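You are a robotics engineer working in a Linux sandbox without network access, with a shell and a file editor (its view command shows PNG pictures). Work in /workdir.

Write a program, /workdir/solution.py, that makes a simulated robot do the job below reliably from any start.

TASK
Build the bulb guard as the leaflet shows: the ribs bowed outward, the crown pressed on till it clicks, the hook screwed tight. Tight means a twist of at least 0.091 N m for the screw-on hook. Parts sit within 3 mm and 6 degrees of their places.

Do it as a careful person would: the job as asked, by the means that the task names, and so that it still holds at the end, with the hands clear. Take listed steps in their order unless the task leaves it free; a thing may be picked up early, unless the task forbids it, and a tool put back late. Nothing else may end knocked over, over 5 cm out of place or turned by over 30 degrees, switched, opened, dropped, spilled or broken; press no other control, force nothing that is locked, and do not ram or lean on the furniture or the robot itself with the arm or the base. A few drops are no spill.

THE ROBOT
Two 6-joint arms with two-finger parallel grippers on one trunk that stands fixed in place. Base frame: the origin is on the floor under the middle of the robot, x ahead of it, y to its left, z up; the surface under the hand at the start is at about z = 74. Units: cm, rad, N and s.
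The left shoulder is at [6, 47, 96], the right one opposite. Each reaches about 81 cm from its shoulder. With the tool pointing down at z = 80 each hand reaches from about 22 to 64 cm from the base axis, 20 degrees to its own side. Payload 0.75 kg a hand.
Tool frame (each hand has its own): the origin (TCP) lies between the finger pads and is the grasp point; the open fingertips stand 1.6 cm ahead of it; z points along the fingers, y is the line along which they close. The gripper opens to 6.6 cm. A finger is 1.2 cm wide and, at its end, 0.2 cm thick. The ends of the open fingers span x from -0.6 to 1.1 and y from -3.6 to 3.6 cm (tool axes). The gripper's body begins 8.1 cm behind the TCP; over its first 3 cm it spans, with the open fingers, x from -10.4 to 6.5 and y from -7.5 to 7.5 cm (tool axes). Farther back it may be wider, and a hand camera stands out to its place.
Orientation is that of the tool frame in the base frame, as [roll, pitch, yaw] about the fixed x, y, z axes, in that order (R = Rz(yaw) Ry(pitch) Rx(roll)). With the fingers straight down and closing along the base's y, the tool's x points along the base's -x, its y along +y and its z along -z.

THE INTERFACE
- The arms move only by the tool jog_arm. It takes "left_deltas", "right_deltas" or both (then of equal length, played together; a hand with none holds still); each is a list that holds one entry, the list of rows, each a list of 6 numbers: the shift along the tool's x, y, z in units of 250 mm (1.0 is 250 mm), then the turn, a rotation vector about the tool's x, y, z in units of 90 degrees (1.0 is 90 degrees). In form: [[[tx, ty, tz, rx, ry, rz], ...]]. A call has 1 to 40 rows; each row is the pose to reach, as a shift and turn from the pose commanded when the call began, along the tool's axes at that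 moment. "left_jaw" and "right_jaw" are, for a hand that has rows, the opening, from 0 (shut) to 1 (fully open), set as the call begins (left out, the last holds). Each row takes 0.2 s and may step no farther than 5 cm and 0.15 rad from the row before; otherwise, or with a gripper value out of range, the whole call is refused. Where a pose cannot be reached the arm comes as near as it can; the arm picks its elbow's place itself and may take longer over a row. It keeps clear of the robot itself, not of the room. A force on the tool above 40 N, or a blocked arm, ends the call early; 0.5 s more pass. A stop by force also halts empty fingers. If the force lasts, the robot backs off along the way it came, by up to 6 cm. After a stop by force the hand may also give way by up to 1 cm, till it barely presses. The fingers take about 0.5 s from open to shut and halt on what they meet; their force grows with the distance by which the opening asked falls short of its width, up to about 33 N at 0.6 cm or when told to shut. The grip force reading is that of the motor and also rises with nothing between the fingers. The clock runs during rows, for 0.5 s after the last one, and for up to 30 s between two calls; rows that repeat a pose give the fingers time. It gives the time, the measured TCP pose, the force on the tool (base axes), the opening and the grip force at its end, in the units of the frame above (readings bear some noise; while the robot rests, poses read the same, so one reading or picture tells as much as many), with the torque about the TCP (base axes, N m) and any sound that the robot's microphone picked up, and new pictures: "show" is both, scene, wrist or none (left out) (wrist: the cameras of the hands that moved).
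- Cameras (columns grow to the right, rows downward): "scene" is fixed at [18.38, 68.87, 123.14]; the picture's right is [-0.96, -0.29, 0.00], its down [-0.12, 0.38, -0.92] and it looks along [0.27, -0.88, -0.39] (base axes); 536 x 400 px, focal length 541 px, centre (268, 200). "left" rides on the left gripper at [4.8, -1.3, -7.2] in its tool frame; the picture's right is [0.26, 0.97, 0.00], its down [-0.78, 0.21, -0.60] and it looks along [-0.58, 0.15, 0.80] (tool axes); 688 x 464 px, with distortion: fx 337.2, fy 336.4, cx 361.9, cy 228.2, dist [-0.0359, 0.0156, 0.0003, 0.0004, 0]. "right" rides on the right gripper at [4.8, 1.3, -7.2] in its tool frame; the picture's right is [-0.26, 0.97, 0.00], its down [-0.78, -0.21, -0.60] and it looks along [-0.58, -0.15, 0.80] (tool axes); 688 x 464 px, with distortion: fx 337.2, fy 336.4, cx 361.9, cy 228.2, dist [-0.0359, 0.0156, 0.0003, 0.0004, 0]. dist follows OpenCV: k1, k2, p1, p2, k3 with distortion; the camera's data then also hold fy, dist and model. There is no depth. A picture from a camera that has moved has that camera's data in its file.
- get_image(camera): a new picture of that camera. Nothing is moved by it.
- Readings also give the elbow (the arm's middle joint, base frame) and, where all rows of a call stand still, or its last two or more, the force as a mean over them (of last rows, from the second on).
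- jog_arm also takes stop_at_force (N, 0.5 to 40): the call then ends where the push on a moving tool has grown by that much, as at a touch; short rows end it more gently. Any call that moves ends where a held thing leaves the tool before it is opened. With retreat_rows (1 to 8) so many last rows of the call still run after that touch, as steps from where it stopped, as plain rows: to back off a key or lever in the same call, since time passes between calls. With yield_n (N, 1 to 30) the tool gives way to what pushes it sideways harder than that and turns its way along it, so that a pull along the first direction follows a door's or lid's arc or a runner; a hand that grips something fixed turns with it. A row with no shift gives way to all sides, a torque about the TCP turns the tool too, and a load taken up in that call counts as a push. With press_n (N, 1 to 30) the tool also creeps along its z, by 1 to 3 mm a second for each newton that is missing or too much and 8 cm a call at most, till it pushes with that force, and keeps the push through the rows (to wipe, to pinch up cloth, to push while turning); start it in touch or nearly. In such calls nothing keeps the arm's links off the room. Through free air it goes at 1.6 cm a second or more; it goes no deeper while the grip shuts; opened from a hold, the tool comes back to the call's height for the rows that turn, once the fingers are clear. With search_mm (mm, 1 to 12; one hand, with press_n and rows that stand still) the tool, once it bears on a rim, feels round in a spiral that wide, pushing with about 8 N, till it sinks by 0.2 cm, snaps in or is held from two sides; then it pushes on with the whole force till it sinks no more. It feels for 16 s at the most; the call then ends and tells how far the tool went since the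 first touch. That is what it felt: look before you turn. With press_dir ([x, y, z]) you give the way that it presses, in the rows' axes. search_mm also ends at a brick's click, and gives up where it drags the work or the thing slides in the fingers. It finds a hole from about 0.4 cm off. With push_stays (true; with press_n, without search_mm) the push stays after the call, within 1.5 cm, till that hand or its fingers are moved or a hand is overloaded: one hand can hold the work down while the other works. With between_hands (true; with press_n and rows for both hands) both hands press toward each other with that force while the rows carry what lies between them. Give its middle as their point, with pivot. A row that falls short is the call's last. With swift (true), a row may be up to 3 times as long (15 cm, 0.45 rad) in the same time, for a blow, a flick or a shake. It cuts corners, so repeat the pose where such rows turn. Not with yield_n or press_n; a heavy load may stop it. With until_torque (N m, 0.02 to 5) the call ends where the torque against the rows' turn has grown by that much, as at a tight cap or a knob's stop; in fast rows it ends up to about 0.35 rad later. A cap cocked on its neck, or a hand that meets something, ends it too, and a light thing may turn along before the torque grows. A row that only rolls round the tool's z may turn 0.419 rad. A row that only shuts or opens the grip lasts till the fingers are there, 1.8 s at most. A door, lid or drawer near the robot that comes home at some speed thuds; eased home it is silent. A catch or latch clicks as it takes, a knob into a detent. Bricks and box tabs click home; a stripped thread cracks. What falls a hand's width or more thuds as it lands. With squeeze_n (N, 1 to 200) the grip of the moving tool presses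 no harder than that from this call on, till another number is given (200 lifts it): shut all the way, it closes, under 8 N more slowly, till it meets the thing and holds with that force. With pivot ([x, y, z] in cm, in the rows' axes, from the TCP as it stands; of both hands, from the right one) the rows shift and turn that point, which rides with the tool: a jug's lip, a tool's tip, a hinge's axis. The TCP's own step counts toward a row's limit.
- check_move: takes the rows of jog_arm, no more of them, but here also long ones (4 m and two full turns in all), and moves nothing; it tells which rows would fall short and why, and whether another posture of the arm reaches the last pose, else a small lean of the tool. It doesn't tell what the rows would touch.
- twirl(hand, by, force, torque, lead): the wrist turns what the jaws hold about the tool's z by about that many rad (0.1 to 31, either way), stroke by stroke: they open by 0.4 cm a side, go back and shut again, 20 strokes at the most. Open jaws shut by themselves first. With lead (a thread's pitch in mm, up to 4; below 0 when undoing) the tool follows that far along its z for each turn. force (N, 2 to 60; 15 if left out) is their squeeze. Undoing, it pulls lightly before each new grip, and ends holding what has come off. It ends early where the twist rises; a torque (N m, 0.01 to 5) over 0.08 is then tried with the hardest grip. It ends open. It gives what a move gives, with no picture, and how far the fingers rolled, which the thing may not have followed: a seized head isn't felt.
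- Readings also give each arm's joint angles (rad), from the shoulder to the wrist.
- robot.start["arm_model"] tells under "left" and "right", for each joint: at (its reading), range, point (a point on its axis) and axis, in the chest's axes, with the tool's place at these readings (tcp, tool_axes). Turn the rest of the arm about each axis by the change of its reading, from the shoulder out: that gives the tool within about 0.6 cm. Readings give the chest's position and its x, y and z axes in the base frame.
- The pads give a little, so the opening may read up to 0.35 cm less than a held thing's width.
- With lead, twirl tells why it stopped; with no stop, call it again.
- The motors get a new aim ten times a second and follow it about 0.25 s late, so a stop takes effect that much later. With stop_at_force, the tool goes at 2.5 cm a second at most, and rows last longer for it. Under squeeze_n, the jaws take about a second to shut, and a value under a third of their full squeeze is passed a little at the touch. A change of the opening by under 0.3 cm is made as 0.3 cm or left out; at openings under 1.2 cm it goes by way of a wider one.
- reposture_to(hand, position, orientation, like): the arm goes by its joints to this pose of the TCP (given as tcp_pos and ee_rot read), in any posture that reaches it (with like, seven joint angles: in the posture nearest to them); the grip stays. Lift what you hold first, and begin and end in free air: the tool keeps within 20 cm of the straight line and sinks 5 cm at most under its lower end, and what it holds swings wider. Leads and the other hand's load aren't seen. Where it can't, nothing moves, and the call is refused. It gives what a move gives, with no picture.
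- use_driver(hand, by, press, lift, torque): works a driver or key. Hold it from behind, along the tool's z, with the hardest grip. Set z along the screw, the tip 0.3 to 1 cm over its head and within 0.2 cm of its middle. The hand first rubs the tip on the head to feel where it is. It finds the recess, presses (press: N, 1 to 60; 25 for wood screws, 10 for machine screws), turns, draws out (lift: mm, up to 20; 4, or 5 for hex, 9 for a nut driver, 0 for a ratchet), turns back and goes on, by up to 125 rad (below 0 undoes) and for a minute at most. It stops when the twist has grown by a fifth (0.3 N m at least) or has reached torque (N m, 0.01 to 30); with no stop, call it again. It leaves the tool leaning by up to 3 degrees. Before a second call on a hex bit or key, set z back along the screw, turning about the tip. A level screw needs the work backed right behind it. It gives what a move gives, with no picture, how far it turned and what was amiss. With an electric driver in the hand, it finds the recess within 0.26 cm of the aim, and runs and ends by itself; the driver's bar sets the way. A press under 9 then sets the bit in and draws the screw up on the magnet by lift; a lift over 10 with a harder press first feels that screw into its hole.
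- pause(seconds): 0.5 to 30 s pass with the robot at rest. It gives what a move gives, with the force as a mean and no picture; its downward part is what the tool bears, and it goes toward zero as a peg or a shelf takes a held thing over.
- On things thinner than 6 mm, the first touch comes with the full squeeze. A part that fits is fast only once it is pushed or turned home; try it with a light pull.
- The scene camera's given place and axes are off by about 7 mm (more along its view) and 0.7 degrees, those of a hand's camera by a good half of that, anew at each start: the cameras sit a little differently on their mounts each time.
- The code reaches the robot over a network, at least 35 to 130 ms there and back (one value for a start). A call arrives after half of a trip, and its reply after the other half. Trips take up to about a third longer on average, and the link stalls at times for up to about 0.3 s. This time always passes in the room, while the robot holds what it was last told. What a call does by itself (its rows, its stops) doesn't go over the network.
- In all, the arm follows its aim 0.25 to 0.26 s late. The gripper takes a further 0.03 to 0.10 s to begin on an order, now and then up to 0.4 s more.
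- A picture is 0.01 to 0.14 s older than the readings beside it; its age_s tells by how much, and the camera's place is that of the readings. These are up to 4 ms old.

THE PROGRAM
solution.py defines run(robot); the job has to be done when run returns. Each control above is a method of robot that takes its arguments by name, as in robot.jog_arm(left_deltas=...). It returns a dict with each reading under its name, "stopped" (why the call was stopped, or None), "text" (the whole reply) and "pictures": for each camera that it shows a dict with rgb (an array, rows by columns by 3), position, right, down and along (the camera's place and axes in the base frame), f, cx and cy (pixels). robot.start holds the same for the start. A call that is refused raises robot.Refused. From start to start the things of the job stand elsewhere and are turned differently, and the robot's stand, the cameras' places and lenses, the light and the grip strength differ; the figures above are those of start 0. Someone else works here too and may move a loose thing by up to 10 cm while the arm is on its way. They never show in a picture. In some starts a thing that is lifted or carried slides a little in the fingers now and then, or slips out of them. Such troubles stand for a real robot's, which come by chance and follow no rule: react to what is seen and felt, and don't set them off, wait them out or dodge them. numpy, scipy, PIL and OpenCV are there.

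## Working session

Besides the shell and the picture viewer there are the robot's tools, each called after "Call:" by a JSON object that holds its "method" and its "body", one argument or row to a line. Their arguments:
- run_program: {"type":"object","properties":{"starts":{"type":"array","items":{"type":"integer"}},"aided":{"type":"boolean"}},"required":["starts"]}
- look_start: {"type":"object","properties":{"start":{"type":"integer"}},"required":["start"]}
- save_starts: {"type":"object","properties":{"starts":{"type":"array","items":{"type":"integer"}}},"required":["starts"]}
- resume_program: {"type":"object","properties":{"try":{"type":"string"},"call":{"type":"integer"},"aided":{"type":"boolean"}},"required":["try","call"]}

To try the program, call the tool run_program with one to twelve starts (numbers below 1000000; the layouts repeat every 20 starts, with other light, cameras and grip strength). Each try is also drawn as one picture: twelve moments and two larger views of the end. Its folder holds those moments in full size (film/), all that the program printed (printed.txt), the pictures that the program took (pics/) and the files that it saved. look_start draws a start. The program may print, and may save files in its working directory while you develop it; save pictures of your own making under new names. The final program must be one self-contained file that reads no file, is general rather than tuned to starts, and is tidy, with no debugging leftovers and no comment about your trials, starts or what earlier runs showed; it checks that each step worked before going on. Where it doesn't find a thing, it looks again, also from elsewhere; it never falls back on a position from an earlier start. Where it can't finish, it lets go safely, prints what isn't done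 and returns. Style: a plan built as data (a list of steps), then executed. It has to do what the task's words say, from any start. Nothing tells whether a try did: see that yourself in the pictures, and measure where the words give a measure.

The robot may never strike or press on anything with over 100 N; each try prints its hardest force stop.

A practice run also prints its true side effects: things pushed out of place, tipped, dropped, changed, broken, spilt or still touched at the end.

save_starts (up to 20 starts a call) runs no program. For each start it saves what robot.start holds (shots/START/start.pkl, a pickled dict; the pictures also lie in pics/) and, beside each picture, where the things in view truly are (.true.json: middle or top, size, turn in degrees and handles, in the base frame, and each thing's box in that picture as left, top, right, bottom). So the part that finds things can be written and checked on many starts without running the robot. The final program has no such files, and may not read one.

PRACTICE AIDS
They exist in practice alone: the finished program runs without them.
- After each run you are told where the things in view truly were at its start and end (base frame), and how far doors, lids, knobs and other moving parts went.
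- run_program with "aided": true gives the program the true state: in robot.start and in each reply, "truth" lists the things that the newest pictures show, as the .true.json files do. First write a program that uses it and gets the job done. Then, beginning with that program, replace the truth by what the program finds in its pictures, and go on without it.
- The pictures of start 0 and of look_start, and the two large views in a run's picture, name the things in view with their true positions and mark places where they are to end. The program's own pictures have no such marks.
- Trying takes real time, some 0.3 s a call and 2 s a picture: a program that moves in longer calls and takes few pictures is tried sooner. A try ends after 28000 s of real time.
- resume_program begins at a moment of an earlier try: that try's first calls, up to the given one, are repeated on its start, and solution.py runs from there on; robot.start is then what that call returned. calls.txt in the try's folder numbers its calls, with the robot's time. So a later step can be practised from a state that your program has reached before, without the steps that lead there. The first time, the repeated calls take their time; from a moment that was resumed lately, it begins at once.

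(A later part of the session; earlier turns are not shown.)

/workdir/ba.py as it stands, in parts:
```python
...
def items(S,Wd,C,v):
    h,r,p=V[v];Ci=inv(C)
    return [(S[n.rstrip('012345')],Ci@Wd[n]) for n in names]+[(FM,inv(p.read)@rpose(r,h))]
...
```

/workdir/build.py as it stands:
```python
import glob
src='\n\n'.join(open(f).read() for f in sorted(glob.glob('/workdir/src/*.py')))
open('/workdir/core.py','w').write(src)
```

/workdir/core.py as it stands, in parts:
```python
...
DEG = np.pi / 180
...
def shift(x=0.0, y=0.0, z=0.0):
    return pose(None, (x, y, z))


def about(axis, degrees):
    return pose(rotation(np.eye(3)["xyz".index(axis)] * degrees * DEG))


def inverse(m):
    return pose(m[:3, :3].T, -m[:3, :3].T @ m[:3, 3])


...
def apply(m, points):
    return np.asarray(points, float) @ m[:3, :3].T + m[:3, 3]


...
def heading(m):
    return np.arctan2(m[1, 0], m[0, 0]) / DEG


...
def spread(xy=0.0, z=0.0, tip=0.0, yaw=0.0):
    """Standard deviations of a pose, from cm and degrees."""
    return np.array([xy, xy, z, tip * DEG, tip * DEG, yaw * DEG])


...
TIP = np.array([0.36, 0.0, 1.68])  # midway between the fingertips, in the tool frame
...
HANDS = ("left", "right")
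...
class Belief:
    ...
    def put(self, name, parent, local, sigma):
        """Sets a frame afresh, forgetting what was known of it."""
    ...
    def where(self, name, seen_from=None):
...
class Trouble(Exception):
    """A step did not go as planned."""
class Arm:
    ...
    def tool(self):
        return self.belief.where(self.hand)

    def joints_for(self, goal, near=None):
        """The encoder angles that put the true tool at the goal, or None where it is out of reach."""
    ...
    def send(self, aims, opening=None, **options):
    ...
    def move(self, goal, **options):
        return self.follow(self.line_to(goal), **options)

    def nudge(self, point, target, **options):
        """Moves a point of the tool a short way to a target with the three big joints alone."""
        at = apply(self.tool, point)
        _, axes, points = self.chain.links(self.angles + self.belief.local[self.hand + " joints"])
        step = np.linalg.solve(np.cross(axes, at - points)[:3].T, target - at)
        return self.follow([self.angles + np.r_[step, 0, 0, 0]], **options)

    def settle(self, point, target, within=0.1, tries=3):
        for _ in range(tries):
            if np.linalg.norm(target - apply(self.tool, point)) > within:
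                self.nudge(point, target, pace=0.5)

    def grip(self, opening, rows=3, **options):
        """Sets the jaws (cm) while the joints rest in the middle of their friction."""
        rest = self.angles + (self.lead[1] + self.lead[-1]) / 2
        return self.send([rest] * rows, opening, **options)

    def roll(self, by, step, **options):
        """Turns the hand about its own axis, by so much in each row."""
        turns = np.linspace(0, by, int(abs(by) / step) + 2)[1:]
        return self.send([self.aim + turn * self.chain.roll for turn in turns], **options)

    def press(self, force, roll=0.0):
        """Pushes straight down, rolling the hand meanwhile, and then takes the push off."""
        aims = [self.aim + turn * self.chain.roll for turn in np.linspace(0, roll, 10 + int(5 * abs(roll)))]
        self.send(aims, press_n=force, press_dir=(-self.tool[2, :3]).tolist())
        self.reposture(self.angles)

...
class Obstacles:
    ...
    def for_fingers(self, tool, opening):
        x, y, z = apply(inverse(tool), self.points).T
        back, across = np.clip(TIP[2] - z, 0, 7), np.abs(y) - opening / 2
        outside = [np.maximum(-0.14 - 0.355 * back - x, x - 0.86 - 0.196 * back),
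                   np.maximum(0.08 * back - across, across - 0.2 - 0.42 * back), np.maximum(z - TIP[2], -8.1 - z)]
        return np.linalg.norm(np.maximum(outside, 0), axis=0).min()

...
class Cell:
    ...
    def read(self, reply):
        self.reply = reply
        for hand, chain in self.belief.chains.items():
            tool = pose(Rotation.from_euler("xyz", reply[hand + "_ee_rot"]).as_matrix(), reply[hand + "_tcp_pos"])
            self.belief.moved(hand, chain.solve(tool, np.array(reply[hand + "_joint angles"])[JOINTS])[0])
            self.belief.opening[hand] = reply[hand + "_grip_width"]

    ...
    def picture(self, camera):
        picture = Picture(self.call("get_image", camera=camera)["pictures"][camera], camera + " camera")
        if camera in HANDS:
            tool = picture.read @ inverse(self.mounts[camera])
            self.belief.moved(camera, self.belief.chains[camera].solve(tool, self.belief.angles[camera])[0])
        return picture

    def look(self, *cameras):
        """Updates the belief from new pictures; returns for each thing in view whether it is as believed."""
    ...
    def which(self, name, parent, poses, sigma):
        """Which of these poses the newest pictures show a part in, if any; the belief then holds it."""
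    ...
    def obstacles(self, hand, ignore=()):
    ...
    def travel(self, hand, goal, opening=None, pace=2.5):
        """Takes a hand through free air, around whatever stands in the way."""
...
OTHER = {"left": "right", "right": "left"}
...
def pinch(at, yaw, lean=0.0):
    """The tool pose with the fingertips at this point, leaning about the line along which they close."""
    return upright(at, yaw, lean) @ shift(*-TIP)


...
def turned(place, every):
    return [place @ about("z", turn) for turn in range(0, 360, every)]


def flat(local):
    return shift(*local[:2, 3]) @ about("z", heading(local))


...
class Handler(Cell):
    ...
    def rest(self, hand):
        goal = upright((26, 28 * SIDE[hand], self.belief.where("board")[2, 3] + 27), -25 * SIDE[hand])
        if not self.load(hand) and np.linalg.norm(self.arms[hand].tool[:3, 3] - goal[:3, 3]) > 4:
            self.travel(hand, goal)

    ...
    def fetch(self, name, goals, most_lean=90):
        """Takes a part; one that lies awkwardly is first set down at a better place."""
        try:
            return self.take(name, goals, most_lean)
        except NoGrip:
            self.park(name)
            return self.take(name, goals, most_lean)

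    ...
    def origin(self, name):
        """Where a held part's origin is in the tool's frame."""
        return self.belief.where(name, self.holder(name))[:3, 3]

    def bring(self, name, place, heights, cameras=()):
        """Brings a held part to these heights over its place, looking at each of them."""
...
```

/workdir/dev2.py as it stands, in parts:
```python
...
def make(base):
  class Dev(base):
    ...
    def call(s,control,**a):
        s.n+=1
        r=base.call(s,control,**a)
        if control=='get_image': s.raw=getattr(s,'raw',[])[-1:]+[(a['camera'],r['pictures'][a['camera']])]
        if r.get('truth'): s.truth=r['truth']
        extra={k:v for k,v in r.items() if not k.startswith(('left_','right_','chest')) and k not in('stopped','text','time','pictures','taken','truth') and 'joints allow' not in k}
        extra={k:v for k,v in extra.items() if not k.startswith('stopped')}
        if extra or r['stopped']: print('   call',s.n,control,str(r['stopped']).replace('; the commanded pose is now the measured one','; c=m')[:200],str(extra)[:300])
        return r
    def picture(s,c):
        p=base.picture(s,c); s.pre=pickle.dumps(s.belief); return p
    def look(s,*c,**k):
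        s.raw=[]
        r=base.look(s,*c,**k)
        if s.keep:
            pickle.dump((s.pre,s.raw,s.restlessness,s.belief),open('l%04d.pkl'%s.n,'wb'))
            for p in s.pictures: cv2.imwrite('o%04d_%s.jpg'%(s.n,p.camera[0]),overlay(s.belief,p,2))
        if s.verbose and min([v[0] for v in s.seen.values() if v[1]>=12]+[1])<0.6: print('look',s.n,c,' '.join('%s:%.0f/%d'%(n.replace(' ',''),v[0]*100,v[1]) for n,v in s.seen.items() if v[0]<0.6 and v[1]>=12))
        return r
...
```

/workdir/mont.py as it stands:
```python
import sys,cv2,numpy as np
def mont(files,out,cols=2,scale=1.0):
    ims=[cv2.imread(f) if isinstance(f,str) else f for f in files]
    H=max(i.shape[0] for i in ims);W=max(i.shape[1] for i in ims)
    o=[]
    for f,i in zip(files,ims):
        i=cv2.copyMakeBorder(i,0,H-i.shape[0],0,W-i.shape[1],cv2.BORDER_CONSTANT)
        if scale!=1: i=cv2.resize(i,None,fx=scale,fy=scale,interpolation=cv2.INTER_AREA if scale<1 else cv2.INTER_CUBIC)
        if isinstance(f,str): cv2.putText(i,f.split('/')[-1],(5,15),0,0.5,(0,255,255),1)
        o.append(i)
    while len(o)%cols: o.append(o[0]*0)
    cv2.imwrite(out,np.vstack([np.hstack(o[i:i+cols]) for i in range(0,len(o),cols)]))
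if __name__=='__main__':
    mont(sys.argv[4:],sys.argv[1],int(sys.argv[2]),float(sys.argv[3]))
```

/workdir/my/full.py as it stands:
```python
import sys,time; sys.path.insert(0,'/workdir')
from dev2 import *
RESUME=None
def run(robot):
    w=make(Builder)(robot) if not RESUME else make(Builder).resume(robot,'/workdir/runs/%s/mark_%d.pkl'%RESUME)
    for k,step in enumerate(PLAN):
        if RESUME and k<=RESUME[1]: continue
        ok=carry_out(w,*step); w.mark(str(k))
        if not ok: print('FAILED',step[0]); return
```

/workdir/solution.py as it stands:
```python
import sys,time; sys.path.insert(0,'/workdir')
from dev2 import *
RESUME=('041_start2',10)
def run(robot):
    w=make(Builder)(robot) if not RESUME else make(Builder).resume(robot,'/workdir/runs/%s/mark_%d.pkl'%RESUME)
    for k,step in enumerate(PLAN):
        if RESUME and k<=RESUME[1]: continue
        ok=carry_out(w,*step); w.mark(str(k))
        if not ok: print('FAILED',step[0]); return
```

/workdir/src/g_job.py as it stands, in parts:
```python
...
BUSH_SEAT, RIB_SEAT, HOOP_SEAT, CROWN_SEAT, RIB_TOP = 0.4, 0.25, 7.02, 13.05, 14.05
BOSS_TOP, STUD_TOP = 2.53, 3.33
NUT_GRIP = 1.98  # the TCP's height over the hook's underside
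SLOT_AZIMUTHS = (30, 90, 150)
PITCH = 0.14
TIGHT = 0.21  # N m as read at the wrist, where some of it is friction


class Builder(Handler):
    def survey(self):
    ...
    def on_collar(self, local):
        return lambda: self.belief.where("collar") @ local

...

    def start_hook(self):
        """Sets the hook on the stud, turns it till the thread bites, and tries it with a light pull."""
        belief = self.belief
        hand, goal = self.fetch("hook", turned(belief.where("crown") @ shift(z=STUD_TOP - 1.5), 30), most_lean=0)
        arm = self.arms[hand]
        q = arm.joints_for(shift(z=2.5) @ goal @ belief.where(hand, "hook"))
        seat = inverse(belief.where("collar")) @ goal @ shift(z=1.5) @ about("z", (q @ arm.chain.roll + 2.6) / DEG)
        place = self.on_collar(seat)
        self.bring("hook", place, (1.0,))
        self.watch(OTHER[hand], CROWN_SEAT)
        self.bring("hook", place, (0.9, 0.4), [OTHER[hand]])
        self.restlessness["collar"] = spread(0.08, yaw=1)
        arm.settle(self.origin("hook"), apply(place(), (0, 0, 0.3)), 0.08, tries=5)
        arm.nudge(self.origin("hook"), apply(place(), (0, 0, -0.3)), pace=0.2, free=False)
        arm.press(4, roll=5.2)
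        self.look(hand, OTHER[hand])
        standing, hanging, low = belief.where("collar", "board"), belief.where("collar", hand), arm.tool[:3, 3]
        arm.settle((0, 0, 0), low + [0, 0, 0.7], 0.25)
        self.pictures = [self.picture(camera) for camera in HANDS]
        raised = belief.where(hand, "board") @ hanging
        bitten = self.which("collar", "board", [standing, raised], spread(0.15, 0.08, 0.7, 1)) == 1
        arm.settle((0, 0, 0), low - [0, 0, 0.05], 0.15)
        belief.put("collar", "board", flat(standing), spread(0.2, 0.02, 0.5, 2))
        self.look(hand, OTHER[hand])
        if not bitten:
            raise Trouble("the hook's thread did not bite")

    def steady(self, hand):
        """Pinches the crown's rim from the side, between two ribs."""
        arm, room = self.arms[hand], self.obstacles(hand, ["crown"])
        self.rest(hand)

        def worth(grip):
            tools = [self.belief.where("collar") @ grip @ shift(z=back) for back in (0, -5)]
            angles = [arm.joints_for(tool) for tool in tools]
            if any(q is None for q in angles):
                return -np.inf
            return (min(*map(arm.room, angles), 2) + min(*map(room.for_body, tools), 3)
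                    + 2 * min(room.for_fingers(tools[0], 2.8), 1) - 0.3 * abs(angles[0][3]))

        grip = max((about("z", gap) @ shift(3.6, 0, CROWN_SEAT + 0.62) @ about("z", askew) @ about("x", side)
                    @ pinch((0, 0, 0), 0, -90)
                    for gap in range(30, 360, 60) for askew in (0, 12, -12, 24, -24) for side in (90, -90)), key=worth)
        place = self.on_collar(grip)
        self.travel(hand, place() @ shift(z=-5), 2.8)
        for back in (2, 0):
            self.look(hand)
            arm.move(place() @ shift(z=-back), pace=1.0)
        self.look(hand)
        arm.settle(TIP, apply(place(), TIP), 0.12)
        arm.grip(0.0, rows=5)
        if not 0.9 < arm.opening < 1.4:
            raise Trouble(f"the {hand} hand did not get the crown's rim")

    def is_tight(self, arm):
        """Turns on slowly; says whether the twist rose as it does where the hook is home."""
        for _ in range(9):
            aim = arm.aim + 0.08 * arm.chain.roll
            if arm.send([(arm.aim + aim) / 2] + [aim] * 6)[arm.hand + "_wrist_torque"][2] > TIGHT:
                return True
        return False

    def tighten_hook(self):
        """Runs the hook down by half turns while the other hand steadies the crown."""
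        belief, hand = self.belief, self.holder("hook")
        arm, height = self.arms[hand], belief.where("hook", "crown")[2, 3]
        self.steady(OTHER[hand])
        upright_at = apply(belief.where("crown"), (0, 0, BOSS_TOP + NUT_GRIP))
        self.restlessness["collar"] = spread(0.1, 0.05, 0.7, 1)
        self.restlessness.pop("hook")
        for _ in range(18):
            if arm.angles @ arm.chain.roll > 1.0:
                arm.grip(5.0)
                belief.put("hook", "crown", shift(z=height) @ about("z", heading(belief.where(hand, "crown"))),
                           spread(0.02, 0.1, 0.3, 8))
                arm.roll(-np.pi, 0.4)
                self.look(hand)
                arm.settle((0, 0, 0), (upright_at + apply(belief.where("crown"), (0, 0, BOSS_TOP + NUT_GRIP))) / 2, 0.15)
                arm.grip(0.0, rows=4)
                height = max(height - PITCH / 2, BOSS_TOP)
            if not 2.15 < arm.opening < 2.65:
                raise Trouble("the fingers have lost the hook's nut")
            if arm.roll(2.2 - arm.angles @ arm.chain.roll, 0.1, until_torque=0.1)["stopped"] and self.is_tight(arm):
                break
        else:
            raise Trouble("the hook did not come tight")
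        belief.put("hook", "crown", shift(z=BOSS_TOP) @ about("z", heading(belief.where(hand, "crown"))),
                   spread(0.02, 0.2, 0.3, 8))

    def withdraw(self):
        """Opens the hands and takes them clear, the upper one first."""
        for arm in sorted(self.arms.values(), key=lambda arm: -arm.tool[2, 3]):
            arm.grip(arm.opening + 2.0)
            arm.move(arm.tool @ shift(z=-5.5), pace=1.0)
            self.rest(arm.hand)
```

View /workdir/my/a.png

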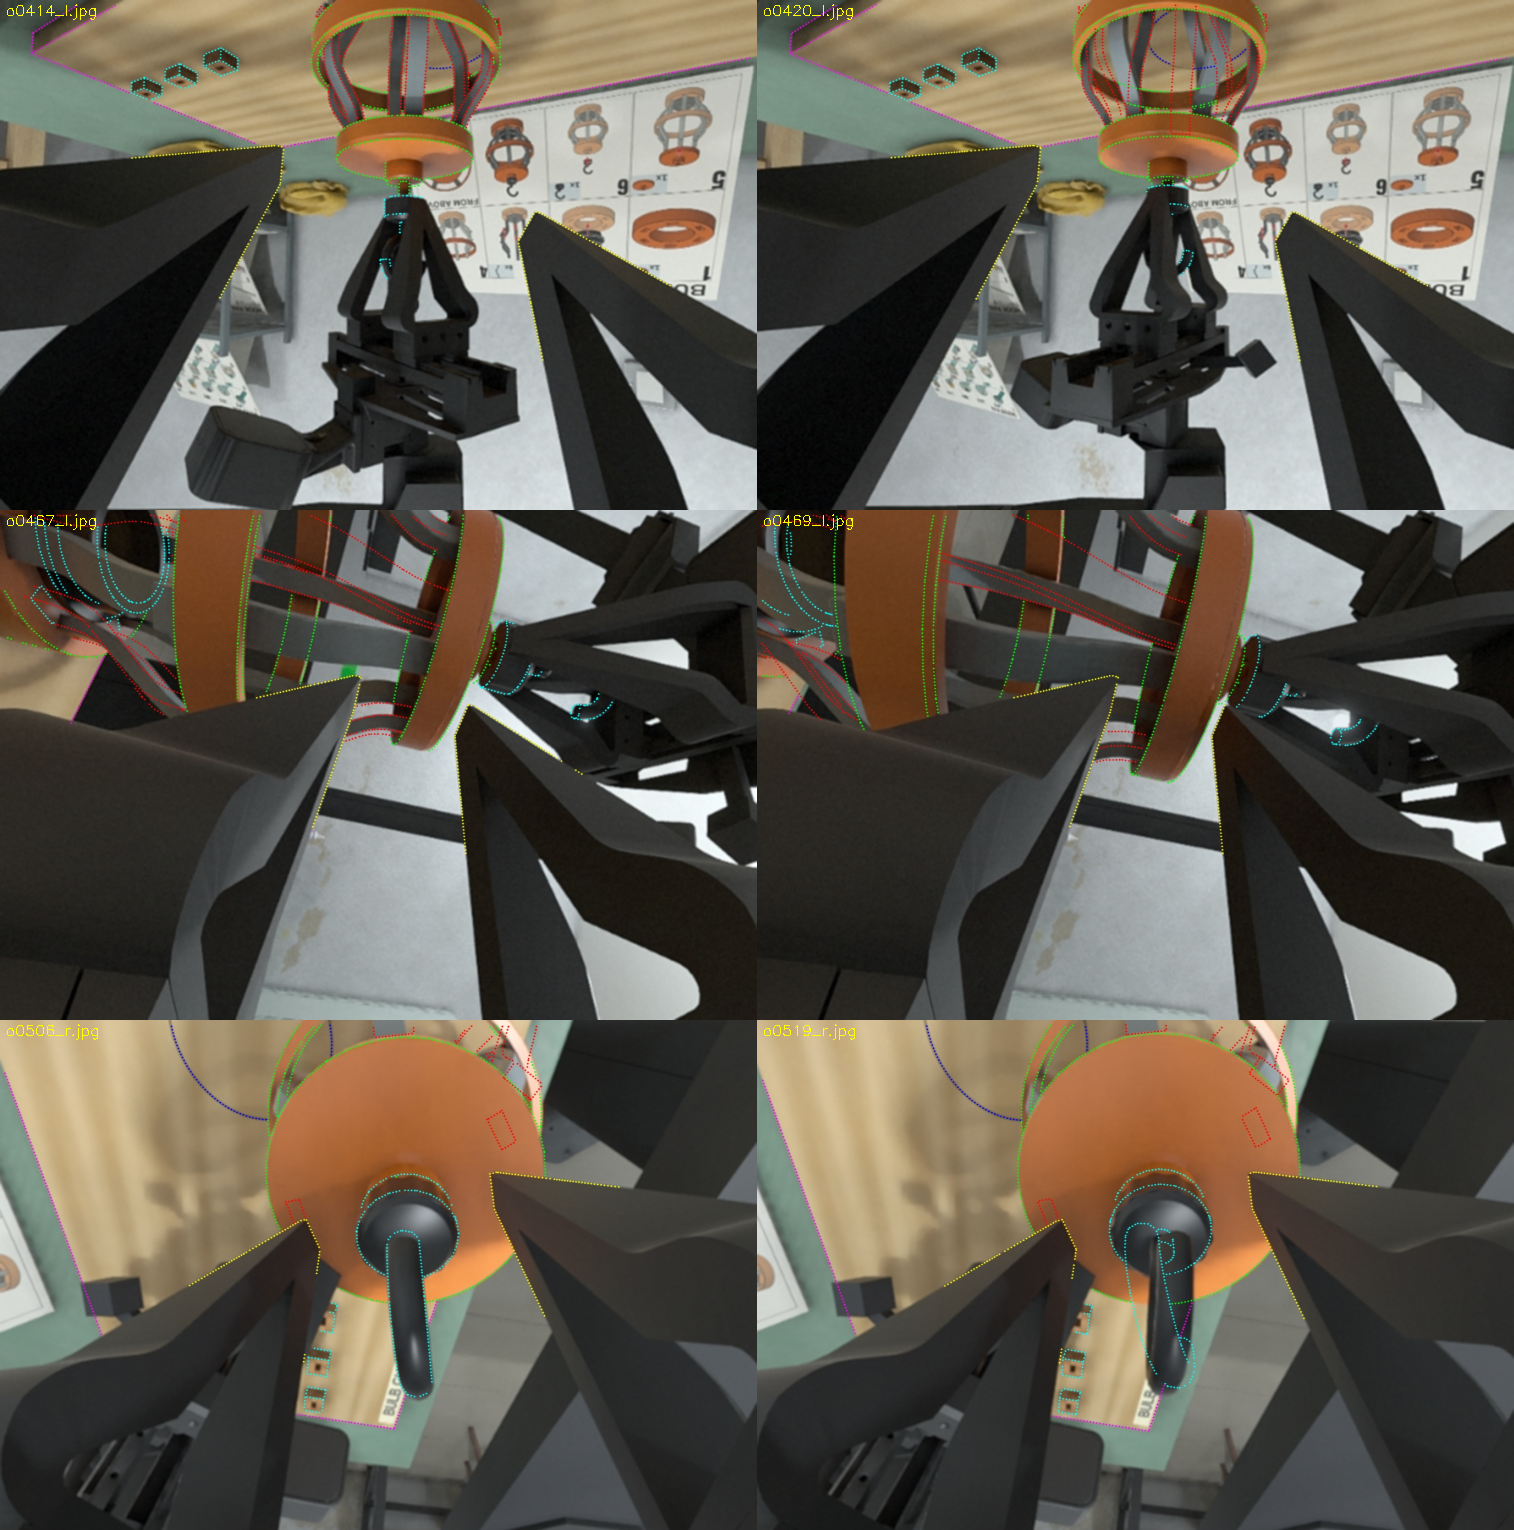

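```bash
cd /workdir; python3 - <<'E'
s=open('src/g_job.py').read()
a=s.index('    def start_hook(self):'); b=s.index('    def steady(self, hand):')
c=s.index('    def is_tight(self, arm):'); d=s.index('    def withdraw(self):')
steady=s[b:c]
steady=steady.replace('''        arm, room = self.arms[hand], self.obstacles(hand, ["crown"])
        self.rest(hand)
''','''        arm, room = self.arms[hand], self.obstacles(hand, ["crown"])
        self.rest(hand)
''').replace('''        self.travel(hand, place() @ shift(z=-5), 2.8)
        for back in (2, 0):
            self.look(hand)
            arm.move(place() @ shift(z=-back), pace=1.0)
        self.look(hand)
''','''        self.travel(hand, place() @ shift(z=-5), 2.8)
        for back in (2, 0):
            self.look(hand)
            arm.move(place() @ shift(z=-back), pace=1.0)
        self.look(hand)
''')
steady=steady.rstrip('\n')+'''
        self.restlessness["collar"] = spread(0.1, 0.05, 0.7, 1)

'''
new=steady+'''    def has_bitten(self, arm):
        """Pulls lightly on the hook; says whether the crown comes along."""
        belief, hand = self.belief, arm.hand
        standing, hanging = belief.where("collar", "board"), belief.where("collar", hand)
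        gap, low = belief.where("hook", "crown")[2, 3], arm.tool[:3, 3]
        arm.nudge((0, 0, 0), low + [0, 0, 1.0], pace=0.4, free=False)
        self.pictures = [self.picture(camera) for camera in HANDS]
        seen = self.which("collar", "board", [standing, belief.where(hand, "board") @ hanging], spread(0.15, 0.15, 1, 1))
        print("pull", seen, round(arm.tool[2, 3] - low[2], 2), round(gap, 2), round(belief.where("hook", "crown")[2, 3], 2))
        if seen is None or belief.where("hook", "crown")[2, 3] > gap + 0.2:
            return False
        arm.nudge((0, 0, 0), low, pace=0.4, free=False)
        belief.put("collar", "board", standing, spread(0.2, 0.15, 1, 2))
        return True

    def start_hook(self):
        """Sets the hook on the steadied crown's stud and turns it till the thread bites."""
        belief = self.belief
        hand, goal = self.fetch("hook", turned(belief.where("crown") @ shift(z=STUD_TOP - 1.5), 30), most_lean=0)
        arm = self.arms[hand]
        q = arm.joints_for(shift(z=2.5) @ goal @ belief.where(hand, "hook"))
        seat = inverse(belief.where("collar")) @ goal @ shift(z=1.5) @ about("z", (q @ arm.chain.roll + 2.6) / DEG)
        place = self.on_collar(seat)
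        self.bring("hook", place, (1.0, 0.9))
        self.steady(OTHER[hand])
        for _ in range(4):
            self.look(*HANDS)
            arm.move(place() @ shift(z=0.5) @ belief.where(hand, "hook"), pace=0.5)
            self.look(*HANDS)
            arm.settle(self.origin("hook"), apply(place(), (0, 0, 0.3)), 0.08, tries=5)
            arm.nudge(self.origin("hook"), apply(place(), (0, 0, -0.3)), pace=0.2, free=False)
            arm.press(4, roll=5.2)
            self.look(*HANDS)
            if self.has_bitten(arm):
                self.turner = hand
                self.restlessness.pop("hook")
                self.note_hook(STUD_TOP - PITCH / 2)
                return
            arm.roll(-5.2, 0.3)
        raise Trouble("the hook's thread did not bite")

    def note_hook(self, height):
        turn = about("z", heading(self.belief.where(self.turner, "crown")))
        self.belief.put("hook", "crown", shift(z=height) @ turn, spread(0.02, 0.1, 0.3, 8))

    def is_tight(self, arm):
        """Turns on slowly; says whether the twist rose as it does where the hook is home."""
        for _ in range(9):
            aim = arm.aim + 0.08 * arm.chain.roll
            if arm.send([(arm.aim + aim) / 2] + [aim] * 6)[arm.hand + "_wrist_torque"][2] > TIGHT:
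                return True
        return False

    def tighten_hook(self):
        """Runs the hook down by half turns while the other hand steadies the crown."""
        belief, hand = self.belief, self.turner
        arm, height = self.arms[hand], belief.where("hook", "crown")[2, 3]
        standing = flat(belief.where("collar", "board")) @ shift(z=CROWN_SEAT)
        for stroke in range(18):
            if arm.angles @ arm.chain.roll > 1.0:
                arm.grip(5.0)
                self.note_hook(height)
                arm.roll(-np.pi, 0.4)
                self.look(hand)
                nut = [apply(crown, (0, 0, height + NUT_GRIP - PITCH / 4))
                       for crown in (belief.where("crown"), belief.where("board") @ standing)]
                arm.settle((0, 0, 0), np.mean(nut, 0), 0.15)
                arm.grip(0.0, rows=4)
                height = max(height - PITCH / 2, BOSS_TOP)
            if not 2.15 < arm.opening < 2.65:
                raise Trouble("the fingers have lost the hook's nut")
            if arm.roll(2.2 - arm.angles @ arm.chain.roll, 0.1, until_torque=0.1)["stopped"] and self.is_tight(arm):
                print("strokes", stroke, arm.opening)
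                return self.note_hook(BOSS_TOP)
        raise Trouble("the hook did not come tight")

'''
open('src/g_job.py','w').write(s[:a]+new+s[d:])
E
python3 build.py
```

```text
(no output)
```

Call:
{"method": "resume_program", "body": {
  "try": "041_start2",
  "call": 392
}}

```text
start 2: the program ran to its end; ended at 1007 s after 130 calls; force stops 0; side effects: none; picture: runs/043_start2/film.png
truly, at the start (base frame, cm): guard collar middle [43.1, -0.6, 76.9], turned -92.0 degrees; holder bush middle [36.0, 12.6, 77.3], turned -92.0 degrees; curved guard rib middle [39.4, 20.0, 82.9], turned -2.0 degrees; curved guard rib middle [39.6, 26.2, 82.9], turned -2.0 degrees; curved guard rib middle [39.8, 32.4, 82.9], turned -2.0 degrees; curved guard rib middle [37.2, -21.0, 82.9], turned -2.0 degrees; curved guard rib middle [37.0, -27.2, 82.9], turned -2.0 degrees; curved guard rib middle [36.9, -33.4, 82.9], turned -2.0 degrees; guard hoop middle [51.1, 18.1, 76.8], turned -92.0 degrees; guard crown middle [51.1, -17.9, 77.7], turned -92.0 degrees; screw-on hook middle [35.7, -13.0, 78.9], turned -92.0 degrees; bulb guard jig board middle [43.1, -0.6, 75.6], turned -92.0 degrees; bulb guard leaflet middle [73.3, 5.2, 87.3], turned -93.0 degrees
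truly, at the end (base frame, cm): guard collar middle [34.0, 1.2, 76.9], turned -40.0 degrees; holder bush middle [33.9, 1.1, 77.7], turned -39.0 degrees; curved guard rib middle [38.1, 2.7, 83.2], turned 19.0 degrees; curved guard rib middle [34.7, 5.5, 83.2], turned 82.0 degrees; curved guard rib middle [30.6, 4.0, 83.2], turned 142.0 degrees; curved guard rib middle [37.3, -1.6, 83.2], turned -43.0 degrees; curved guard rib middle [33.2, -3.1, 83.2], turned -100.0 degrees; curved guard rib middle [29.9, -0.3, 83.2], turned -158.0 degrees; guard hoop middle [33.9, 1.2, 83.8], turned -165.0 degrees; guard crown middle [34.0, 1.2, 90.8], turned -159.0 degrees; screw-on hook middle [33.9, 1.2, 94.3], turned -157.0 degrees; bulb guard jig board middle [43.1, -0.6, 75.6], turned -92.0 degrees
look 406 ('right',) rib1:0/15 rib2:30/23
look 411 ('right',) rib2:47/30 rib4:57/40
look 413 ('left',) rib4:52/56
look 417 ('left',) rib1:50/52 rib2:59/128 rib4:45/20
look 423 ('left', 'right') rib2:53/140 collar:51/55 bush:57/51
look 426 ('left', 'right') rib2:52/137 collar:55/56 bush:56/50
look 435 ('left', 'right') rib1:20/117 rib2:59/143 collar:56/54 bush:54/54
pull 1 0.06 3.06 3.07
M11@440 look 443 ('right',) rib4:48/29 rib5:30/23
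look 449 ('right',) rib1:0/50 rib4:57/42 rib6:19/16
look 455 ('right',) rib1:0/51 rib6:13/15
look 460 ('right',) rib1:2/56 rib6:27/15
look 468 ('right',) rib1:0/56 rib6:43/21
look 474 ('right',) rib1:0/58 rib4:57/47 rib6:20/15
look 481 ('right',) rib1:2/55 rib4:59/39 rib6:25/16
look 486 ('right',) rib1:0/58 rib4:45/44 rib6:24/17
look 491 ('right',) rib1:2/60 rib4:37/43 rib6:14/14
look 498 ('right',) rib1:2/59 rib4:42/45 rib6:14/14 hook:57/143
look 505 ('right',) rib1:0/60 rib4:44/48 rib6:23/13 hook:56/156
   call 509 jog_arm stopped in row 10 (right hand): the torque grew by the amount asked; c=m {}
strokes 10 2.35
M12@515 M13@522
```

```bash
cd /workdir; python3 - <<'E'
s=open('src/g_job.py').read()
a=s.index('    def steady(self, hand):'); b=s.index('    def start_hook(self):')
new='''    def reach_rim(self, hand):
        """Brings a hand's open fingers around the crown's rim, from the side and between two ribs."""
        arm, room = self.arms[hand], self.obstacles(hand, ["crown"])
        self.rest(hand)

        def worth(grip):
            tools = [self.belief.where("collar") @ grip @ shift(z=back) for back in (0, -5)]
            angles = [arm.joints_for(tool) for tool in tools]
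            if any(q is None for q in angles):
                return -np.inf
            return (min(*map(arm.room, angles), 2) + min(*map(room.for_body, tools), 3)
                    + 2 * min(room.for_fingers(tools[0], 2.8), 1) - 0.3 * abs(angles[0][3]))

        self.rim = self.on_collar(max(RIM_GRIPS, key=worth))
        self.travel(hand, self.rim() @ shift(z=-5), 2.8)
        for back in (2, 0):
            self.look(hand)
            arm.move(self.rim() @ shift(z=-back), pace=1.0)
        self.restlessness["collar"] = spread(0.1, 0.05, 0.7, 1)

    def pinch_rim(self, hand):
        arm = self.arms[hand]
        self.look(hand)
        arm.settle(TIP, apply(self.rim(), TIP), 0.12)
        arm.grip(0.0, rows=5)
        if not 0.9 < arm.opening < 1.4:
            raise Trouble(f"the {hand} hand did not get the crown's rim")

    def has_bitten(self, arm):
        """Lifts the hook a little; says whether the guard hangs from it."""
        belief, hand = self.belief, arm.hand
        self.arms[OTHER[hand]].grip(3.2)
        self.look(*HANDS)
        standing, hanging, low = belief.where("collar", "board"), belief.where("collar", hand), arm.tool[:3, 3]
        gap = belief.where("hook", "crown")[2, 3]
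        arm.settle((0, 0, 0), low + [0, 0, 0.65], 0.2)
        self.pictures = [self.picture(camera) for camera in HANDS]
        seen = self.which("collar", "board", [standing, belief.where(hand, "board") @ hanging], spread(0.15, 0.15, 1, 1))
        print("pull", seen, round(arm.tool[2, 3] - low[2], 2), round(gap, 2), round(belief.where("hook", "crown")[2, 3], 2))
        if seen is None or belief.where("hook", "crown")[2, 3] - gap > (arm.tool[2, 3] - low[2]) / 2:
            return False
        arm.settle((0, 0, 0), low, 0.15)
        belief.put("collar", "board", flat(standing), spread(0.2, 0.1, 1, 2))
        return True

'''
s=s[:a]+new+s[b:]
s=s.replace('''        self.steady(OTHER[hand])
        for _ in range(4):
''','''        self.reach_rim(OTHER[hand])
        for _ in range(4):
            self.pinch_rim(OTHER[hand])
''')
s=s.replace('''        standing = flat(belief.where("collar", "board")) @ shift(z=CROWN_SEAT)
''','''        self.pinch_rim(OTHER[hand])
        standing = flat(belief.where("collar", "board")) @ shift(z=CROWN_SEAT)
''')
s=s.replace('''PITCH = 0.14
''','''PITCH = 0.14
RIM_GRIPS = [about("z", gap) @ shift(3.6, 0, CROWN_SEAT + 0.62) @ about("z", askew) @ about("x", side)
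             @ pinch((0, 0, 0), 0, -90)
             for gap in range(30, 360, 60) for askew in (0, 12, -12, 24, -24) for side in (90, -90)]
''')
s=s.replace('''        self.rim = self.on_collar(max(RIM_GRIPS, key=worth))
        self.travel(hand, self.rim() @ shift(z=-5), 2.8)''','''        self.rim = max(RIM_GRIPS, key=worth)
        place = self.on_collar(self.rim)
        self.travel(hand, place() @ shift(z=-5), 2.8)''').replace("arm.move(self.rim() @","arm.move(place() @").replace("apply(self.rim(), TIP)",'apply(self.belief.where("collar") @ self.rim, TIP)')
open('src/g_job.py','w').write(s)
s=open('dev2.py').read()
s=s.replace("if s.verbose and min(","if s.verbose>1 and min(")
s=s.replace("        return r\n    def mark","        open('looks.txt','a').write('%d %s %s\\n'%(s.n,c,' '.join('%s:%.0f/%d'%(n.replace(' ',''),v[0]*100,v[1]) for n,v in s.seen.items())))\n        return r\n    def mark")
open('dev2.py','w').write(s)
E
python3 build.py; cp my/full.py solution.py
```

```text
(no output)
```

Call:
{"method": "run_program", "body": {
  "starts": [10,5,1,0]
}}

```text
start 10: the program ran to its end; ended at 285 s after 177 calls; force stops 0; side effects: guard rib1 is still touched; picture: runs/044_start10/film.png
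truly, at the start (base frame, cm): guard collar middle [49.7, 1.3, 76.9], turned -90.0 degrees; holder bush middle [42.2, 14.3, 77.3], turned -90.0 degrees; curved guard rib middle [45.4, 21.8, 82.9], turned 0.0 degrees; curved guard rib middle [45.4, 28.0, 82.9], turned 0.0 degrees; curved guard rib middle [45.5, 34.2, 82.9], turned 0.0 degrees; curved guard rib middle [44.3, -19.2, 82.9], turned 0.0 degrees; curved guard rib middle [44.3, -25.4, 82.9], turned 0.0 degrees; curved guard rib middle [44.3, -31.6, 82.9], turned 0.0 degrees; guard hoop middle [57.2, 20.3, 76.8], turned -90.0 degrees; guard crown middle [58.1, -15.7, 77.7], turned -90.0 degrees; screw-on hook middle [42.6, -11.2, 78.9], turned -90.0 degrees; bulb guard jig board middle [49.7, 1.3, 75.6], turned -90.0 degrees
truly, at the end (base frame, cm): guard collar middle [38.3, -0.2, 77.1], turned -88.0 degrees; holder bush middle [38.3, -0.3, 78.0], turned 92.0 degrees; curved guard rib middle [42.2, 2.2, 83.4], turned 32.0 degrees; curved guard rib middle [45.4, 28.0, 82.9], turned 0.0 degrees; curved guard rib middle [45.5, 34.2, 82.9], turned 0.0 degrees; curved guard rib middle [44.3, -19.2, 82.9], turned 0.0 degrees; curved guard rib middle [44.3, -25.4, 82.9], turned 0.0 degrees; curved guard rib middle [44.3, -31.6, 82.9], turned 0.0 degrees; guard hoop middle [57.2, 20.3, 76.8], turned -90.0 degrees; guard crown middle [58.1, -15.7, 77.7], turned -90.0 degrees; screw-on hook middle [49.6, -10.1, 78.9], turned -60.0 degrees; bulb guard jig board middle [49.7, 1.3, 75.6], turned -90.0 degrees; bulb guard leaflet middle [80.0, -0.3, 87.3], turned -100.0 degrees
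M0@13 stand the collar within reach of both hands: the right hand has no free way to [ 26. -28. 103.]
M1@60 M2@87 stand rib 1 in its slot, bowed outward: the left arm cannot reach [42.  2. 93.]
stand rib 1 in its slot, bowed outward: the left arm cannot reach [42.  2. 92.]
stand rib 1 in its slot, bowed outward: no hand has a grip on the rib 1
stand rib 1 in its slot, bowed outward: no hand has a grip on the rib 1
M3@177 FAILED stand rib 1 in its slot, bowed outward

start 5: the program ran to its end; ended at 1072 s after 537 calls; force stops 0; side effects: none; picture: runs/044_start5/film.png
truly, at the start (base frame, cm): guard collar middle [41.9, 15.1, 76.9], turned -90.0 degrees; holder bush middle [34.3, 28.1, 77.3], turned -90.0 degrees; curved guard rib middle [37.5, 35.6, 82.9], turned 0.0 degrees; curved guard rib middle [37.4, 41.8, 82.9], turned 0.0 degrees; curved guard rib middle [37.4, 48.0, 82.9], turned 0.0 degrees; curved guard rib middle [36.7, -5.4, 82.9], turned 0.0 degrees; curved guard rib middle [36.7, -11.6, 82.9], turned 0.0 degrees; curved guard rib middle [36.7, -17.8, 82.9], turned 0.0 degrees; guard hoop middle [49.3, 34.1, 76.8], turned -90.0 degrees; guard crown middle [50.5, -1.9, 77.7], turned -90.0 degrees; screw-on hook middle [34.9, 2.5, 78.9], turned -90.0 degrees; bulb guard jig board middle [41.9, 15.1, 75.6], turned -90.0 degrees; bulb guard leaflet middle [70.0, 9.6, 87.3], turned -91.0 degrees
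truly, at the end (base frame, cm): guard collar middle [34.7, 0.3, 76.9], turned 32.0 degrees; holder bush middle [34.6, 0.4, 77.7], turned -147.0 degrees; curved guard rib middle [38.3, 2.7, 83.2], turned 32.0 degrees; curved guard rib middle [34.7, 4.5, 83.2], turned 93.0 degrees; curved guard rib middle [31.0, 2.3, 83.2], turned 152.0 degrees; curved guard rib middle [38.5, -1.7, 83.2], turned -29.0 degrees; curved guard rib middle [34.8, -4.0, 83.2], turned -88.0 degrees; curved guard rib middle [31.0, -2.0, 83.2], turned -147.0 degrees; guard hoop middle [34.8, 0.1, 83.8], turned -154.0 degrees; guard crown middle [34.7, 0.3, 90.8], turned -89.0 degrees; screw-on hook middle [34.6, 0.4, 94.3], turned 138.0 degrees; bulb guard jig board middle [41.9, 15.1, 75.6], turned -90.0 degrees
M0@13 M1@53 M2@81 M3@113 M4@150 M5@183 M6@215 M7@259 M8@318 M9@347    call 375 jog_arm None {'heard': 'snap'}
M10@380 pull 0 0.58 3.26 3.25
M11@452    call 525 jog_arm stopped in row 32 (left hand): the torque grew by the amount asked; c=m {}
strokes 10 2.34
M12@530 M13@537

start 1: the program ran to its end; ended at 1128 s after 554 calls; force stops 0; side effects: none; picture: runs/044_start1/film.png
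truly, at the start (base frame, cm): guard collar middle [49.2, -0.9, 76.9], turned -90.0 degrees; holder bush middle [41.6, 12.0, 77.3], turned -90.0 degrees; curved guard rib middle [44.8, 19.5, 82.9], turned 0.0 degrees; curved guard rib middle [44.8, 25.7, 82.9], turned 0.0 degrees; curved guard rib middle [44.7, 31.9, 82.9], turned 0.0 degrees; curved guard rib middle [44.0, -21.5, 82.9], turned 0.0 degrees; curved guard rib middle [44.1, -27.7, 82.9], turned 0.0 degrees; curved guard rib middle [44.1, -33.9, 82.9], turned 0.0 degrees; guard hoop middle [56.6, 18.1, 76.8], turned -90.0 degrees; guard crown middle [57.8, -17.9, 77.7], turned -90.0 degrees; screw-on hook middle [42.3, -13.5, 78.9], turned -90.0 degrees; bulb guard jig board middle [49.2, -0.9, 75.6], turned -90.0 degrees
truly, at the end (base frame, cm): guard collar middle [37.5, -0.4, 76.9], turned -97.0 degrees; holder bush middle [37.6, -0.4, 77.7], turned -98.0 degrees; curved guard rib middle [41.5, 1.3, 83.2], turned 23.0 degrees; curved guard rib middle [38.1, 3.9, 83.2], turned 82.0 degrees; curved guard rib middle [34.1, 2.2, 83.2], turned 146.0 degrees; curved guard rib middle [41.0, -3.0, 83.2], turned -37.0 degrees; curved guard rib middle [37.1, -4.7, 83.2], turned -97.0 degrees; curved guard rib middle [33.5, -2.1, 83.2], turned -156.0 degrees; guard hoop middle [37.6, -0.3, 83.8], turned -154.0 degrees; guard crown middle [37.5, -0.4, 90.8], turned -68.0 degrees; screw-on hook middle [37.5, -0.4, 94.3], turned -150.0 degrees; bulb guard jig board middle [49.2, -0.9, 75.6], turned -90.0 degrees; bulb guard leaflet middle [80.1, -2.4, 87.3], turned -98.0 degrees
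M0@13 M1@34 M2@71 M3@161 M4@201 M5@230 M6@283 M7@315 M8@348 M9@377    call 408 jog_arm None {'heard': 'snap'}
M10@413 pull 1 0.46 3.1 3.11
M11@462    call 539 jog_arm stopped in row 18 (right hand): the torque grew by the amount asked; c=m {}
strokes 10 2.35
M12@542 take the hands clear: the right arm cannot reach [37. -0. 99.]
take the hands clear: the right arm cannot reach [ 37.   0. 100.]
take the hands clear: the right arm cannot reach [ 37.  -0. 101.]
take the hands clear: the right arm cannot reach [ 37.  -0. 102.]
M13@554 FAILED take the hands clear

start 0: the program ran to its end; ended at 743 s after 401 calls; force stops 0; side effects: guard hook is still touched; picture: runs/044_start0/film.png
truly, at the start (base frame, cm): guard collar middle [44.0, -8.2, 76.9], turned -93.0 degrees; holder bush middle [37.1, 5.1, 77.3], turned -93.0 degrees; curved guard rib middle [40.6, 12.5, 82.9], turned -3.0 degrees; curved guard rib middle [40.9, 18.7, 82.9], turned -3.0 degrees; curved guard rib middle [41.2, 24.9, 82.9], turned -3.0 degrees; curved guard rib middle [37.7, -28.4, 82.9], turned -3.0 degrees; curved guard rib middle [37.5, -34.6, 82.9], turned -3.0 degrees; curved guard rib middle [37.2, -40.8, 82.9], turned -3.0 degrees; guard hoop middle [52.3, 10.4, 76.8], turned -93.0 degrees; guard crown middle [51.7, -25.6, 77.7], turned -93.0 degrees; screw-on hook middle [36.4, -20.4, 78.9], turned -93.0 degrees; bulb guard jig board middle [44.0, -8.2, 75.6], turned -93.0 degrees
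truly, at the end (base frame, cm): guard collar middle [33.1, -1.4, 76.9], turned -100.0 degrees; holder bush middle [33.1, -1.4, 77.7], turned -100.0 degrees; curved guard rib middle [37.2, 0.0, 83.2], turned 19.0 degrees; curved guard rib middle [33.8, 2.9, 83.2], turned 80.0 degrees; curved guard rib middle [29.9, 1.4, 83.2], turned 140.0 degrees; curved guard rib middle [36.2, -4.1, 83.3], turned -40.0 degrees; curved guard rib middle [32.3, -5.7, 83.2], turned -100.0 degrees; curved guard rib middle [29.0, -3.0, 83.2], turned -158.0 degrees; guard hoop middle [33.2, -1.5, 83.8], turned -104.0 degrees; guard crown middle [33.1, -1.4, 90.8], turned -37.0 degrees; screw-on hook middle [33.1, -1.4, 95.7], turned -171.0 degrees; bulb guard jig board middle [44.0, -8.2, 75.6], turned -93.0 degrees
M0@13 M1@34 M2@61 M3@108 M4@154 M5@198 M6@247 M7@276 M8@313 M9@343    call 369 jog_arm None {'heard': 'snap'}
M10@374 start the hook on the crown's stud: the hook has shifted in the fingers
start the hook on the crown's stud: the hook has shifted in the fingers
start the hook on the crown's stud: the hook has shifted in the fingers
start the hook on the crown's stud: the hook has shifted in the fingers
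M11@401 FAILED start the hook on the crown's stud
```

```bash
cd /workdir; for d in runs/044_*; do echo $d $(stat -c %y $d/mark_0.pkl | cut -c12-19) $(stat -c %y $d/film.png | cut -c12-19); done; tail -8 runs/044_start0/looks.txt; ls runs/044_start0/o03[7-9]*; python3 mont.py my/a.png 2 0.55 $(ls runs/044_start0/o03[7-9]*.jpg | tail -7 | head -6)
```

```text
runs/044_start0 21:50:54 00:00:00
runs/044_start1 21:51:06 00:00:00
runs/044_start10 21:50:54 00:00:00
runs/044_start5 21:50:56 00:00:00
379 ('right',) board:100/183 holders:93/97 hook:89/85 right:100/163
381 ('right',) board:100/194 holders:97/114 hook:90/113 right:100/165
383 ('right',) board:99/118 holders:91/91 hook:88/155 right:100/165
386 ('right',) board:100/159 holders:92/93 hook:93/138 right:100/122
389 ('right',) board:100/169 holders:100/9 rib1:49/37 rib2:83/24 rib4:56/34 collar:0/5 crown:89/122 hoop:98/127 hook:20/135 right:84/153
393 ('right',) board:100/167 holders:100/10 rib1:76/25 rib2:88/25 rib4:64/33 collar:0/7 crown:92/119 hoop:96/121 hook:16/135 right:86/153
397 ('right',) board:100/168 holders:100/11 rib1:78/27 rib2:83/24 rib4:61/36 collar:33/3 crown:90/125 hoop:98/124 hook:14/132 right:80/151
400 ('right',) board:100/165 holders:100/9 rib1:71/28 rib2:92/24 rib4:61/33 collar:0/1 crown:90/125 hoop:98/124 hook:16/134 right:84/150
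runs/044_start0/o0373_r.jpg
runs/044_start0/o0379_r.jpg
runs/044_start0/o0381_r.jpg
runs/044_start0/o0383_r.jpg
runs/044_start0/o0386_r.jpg
runs/044_start0/o0389_r.jpg
runs/044_start0/o0393_r.jpg
runs/044_start0/o0397_r.jpg
```

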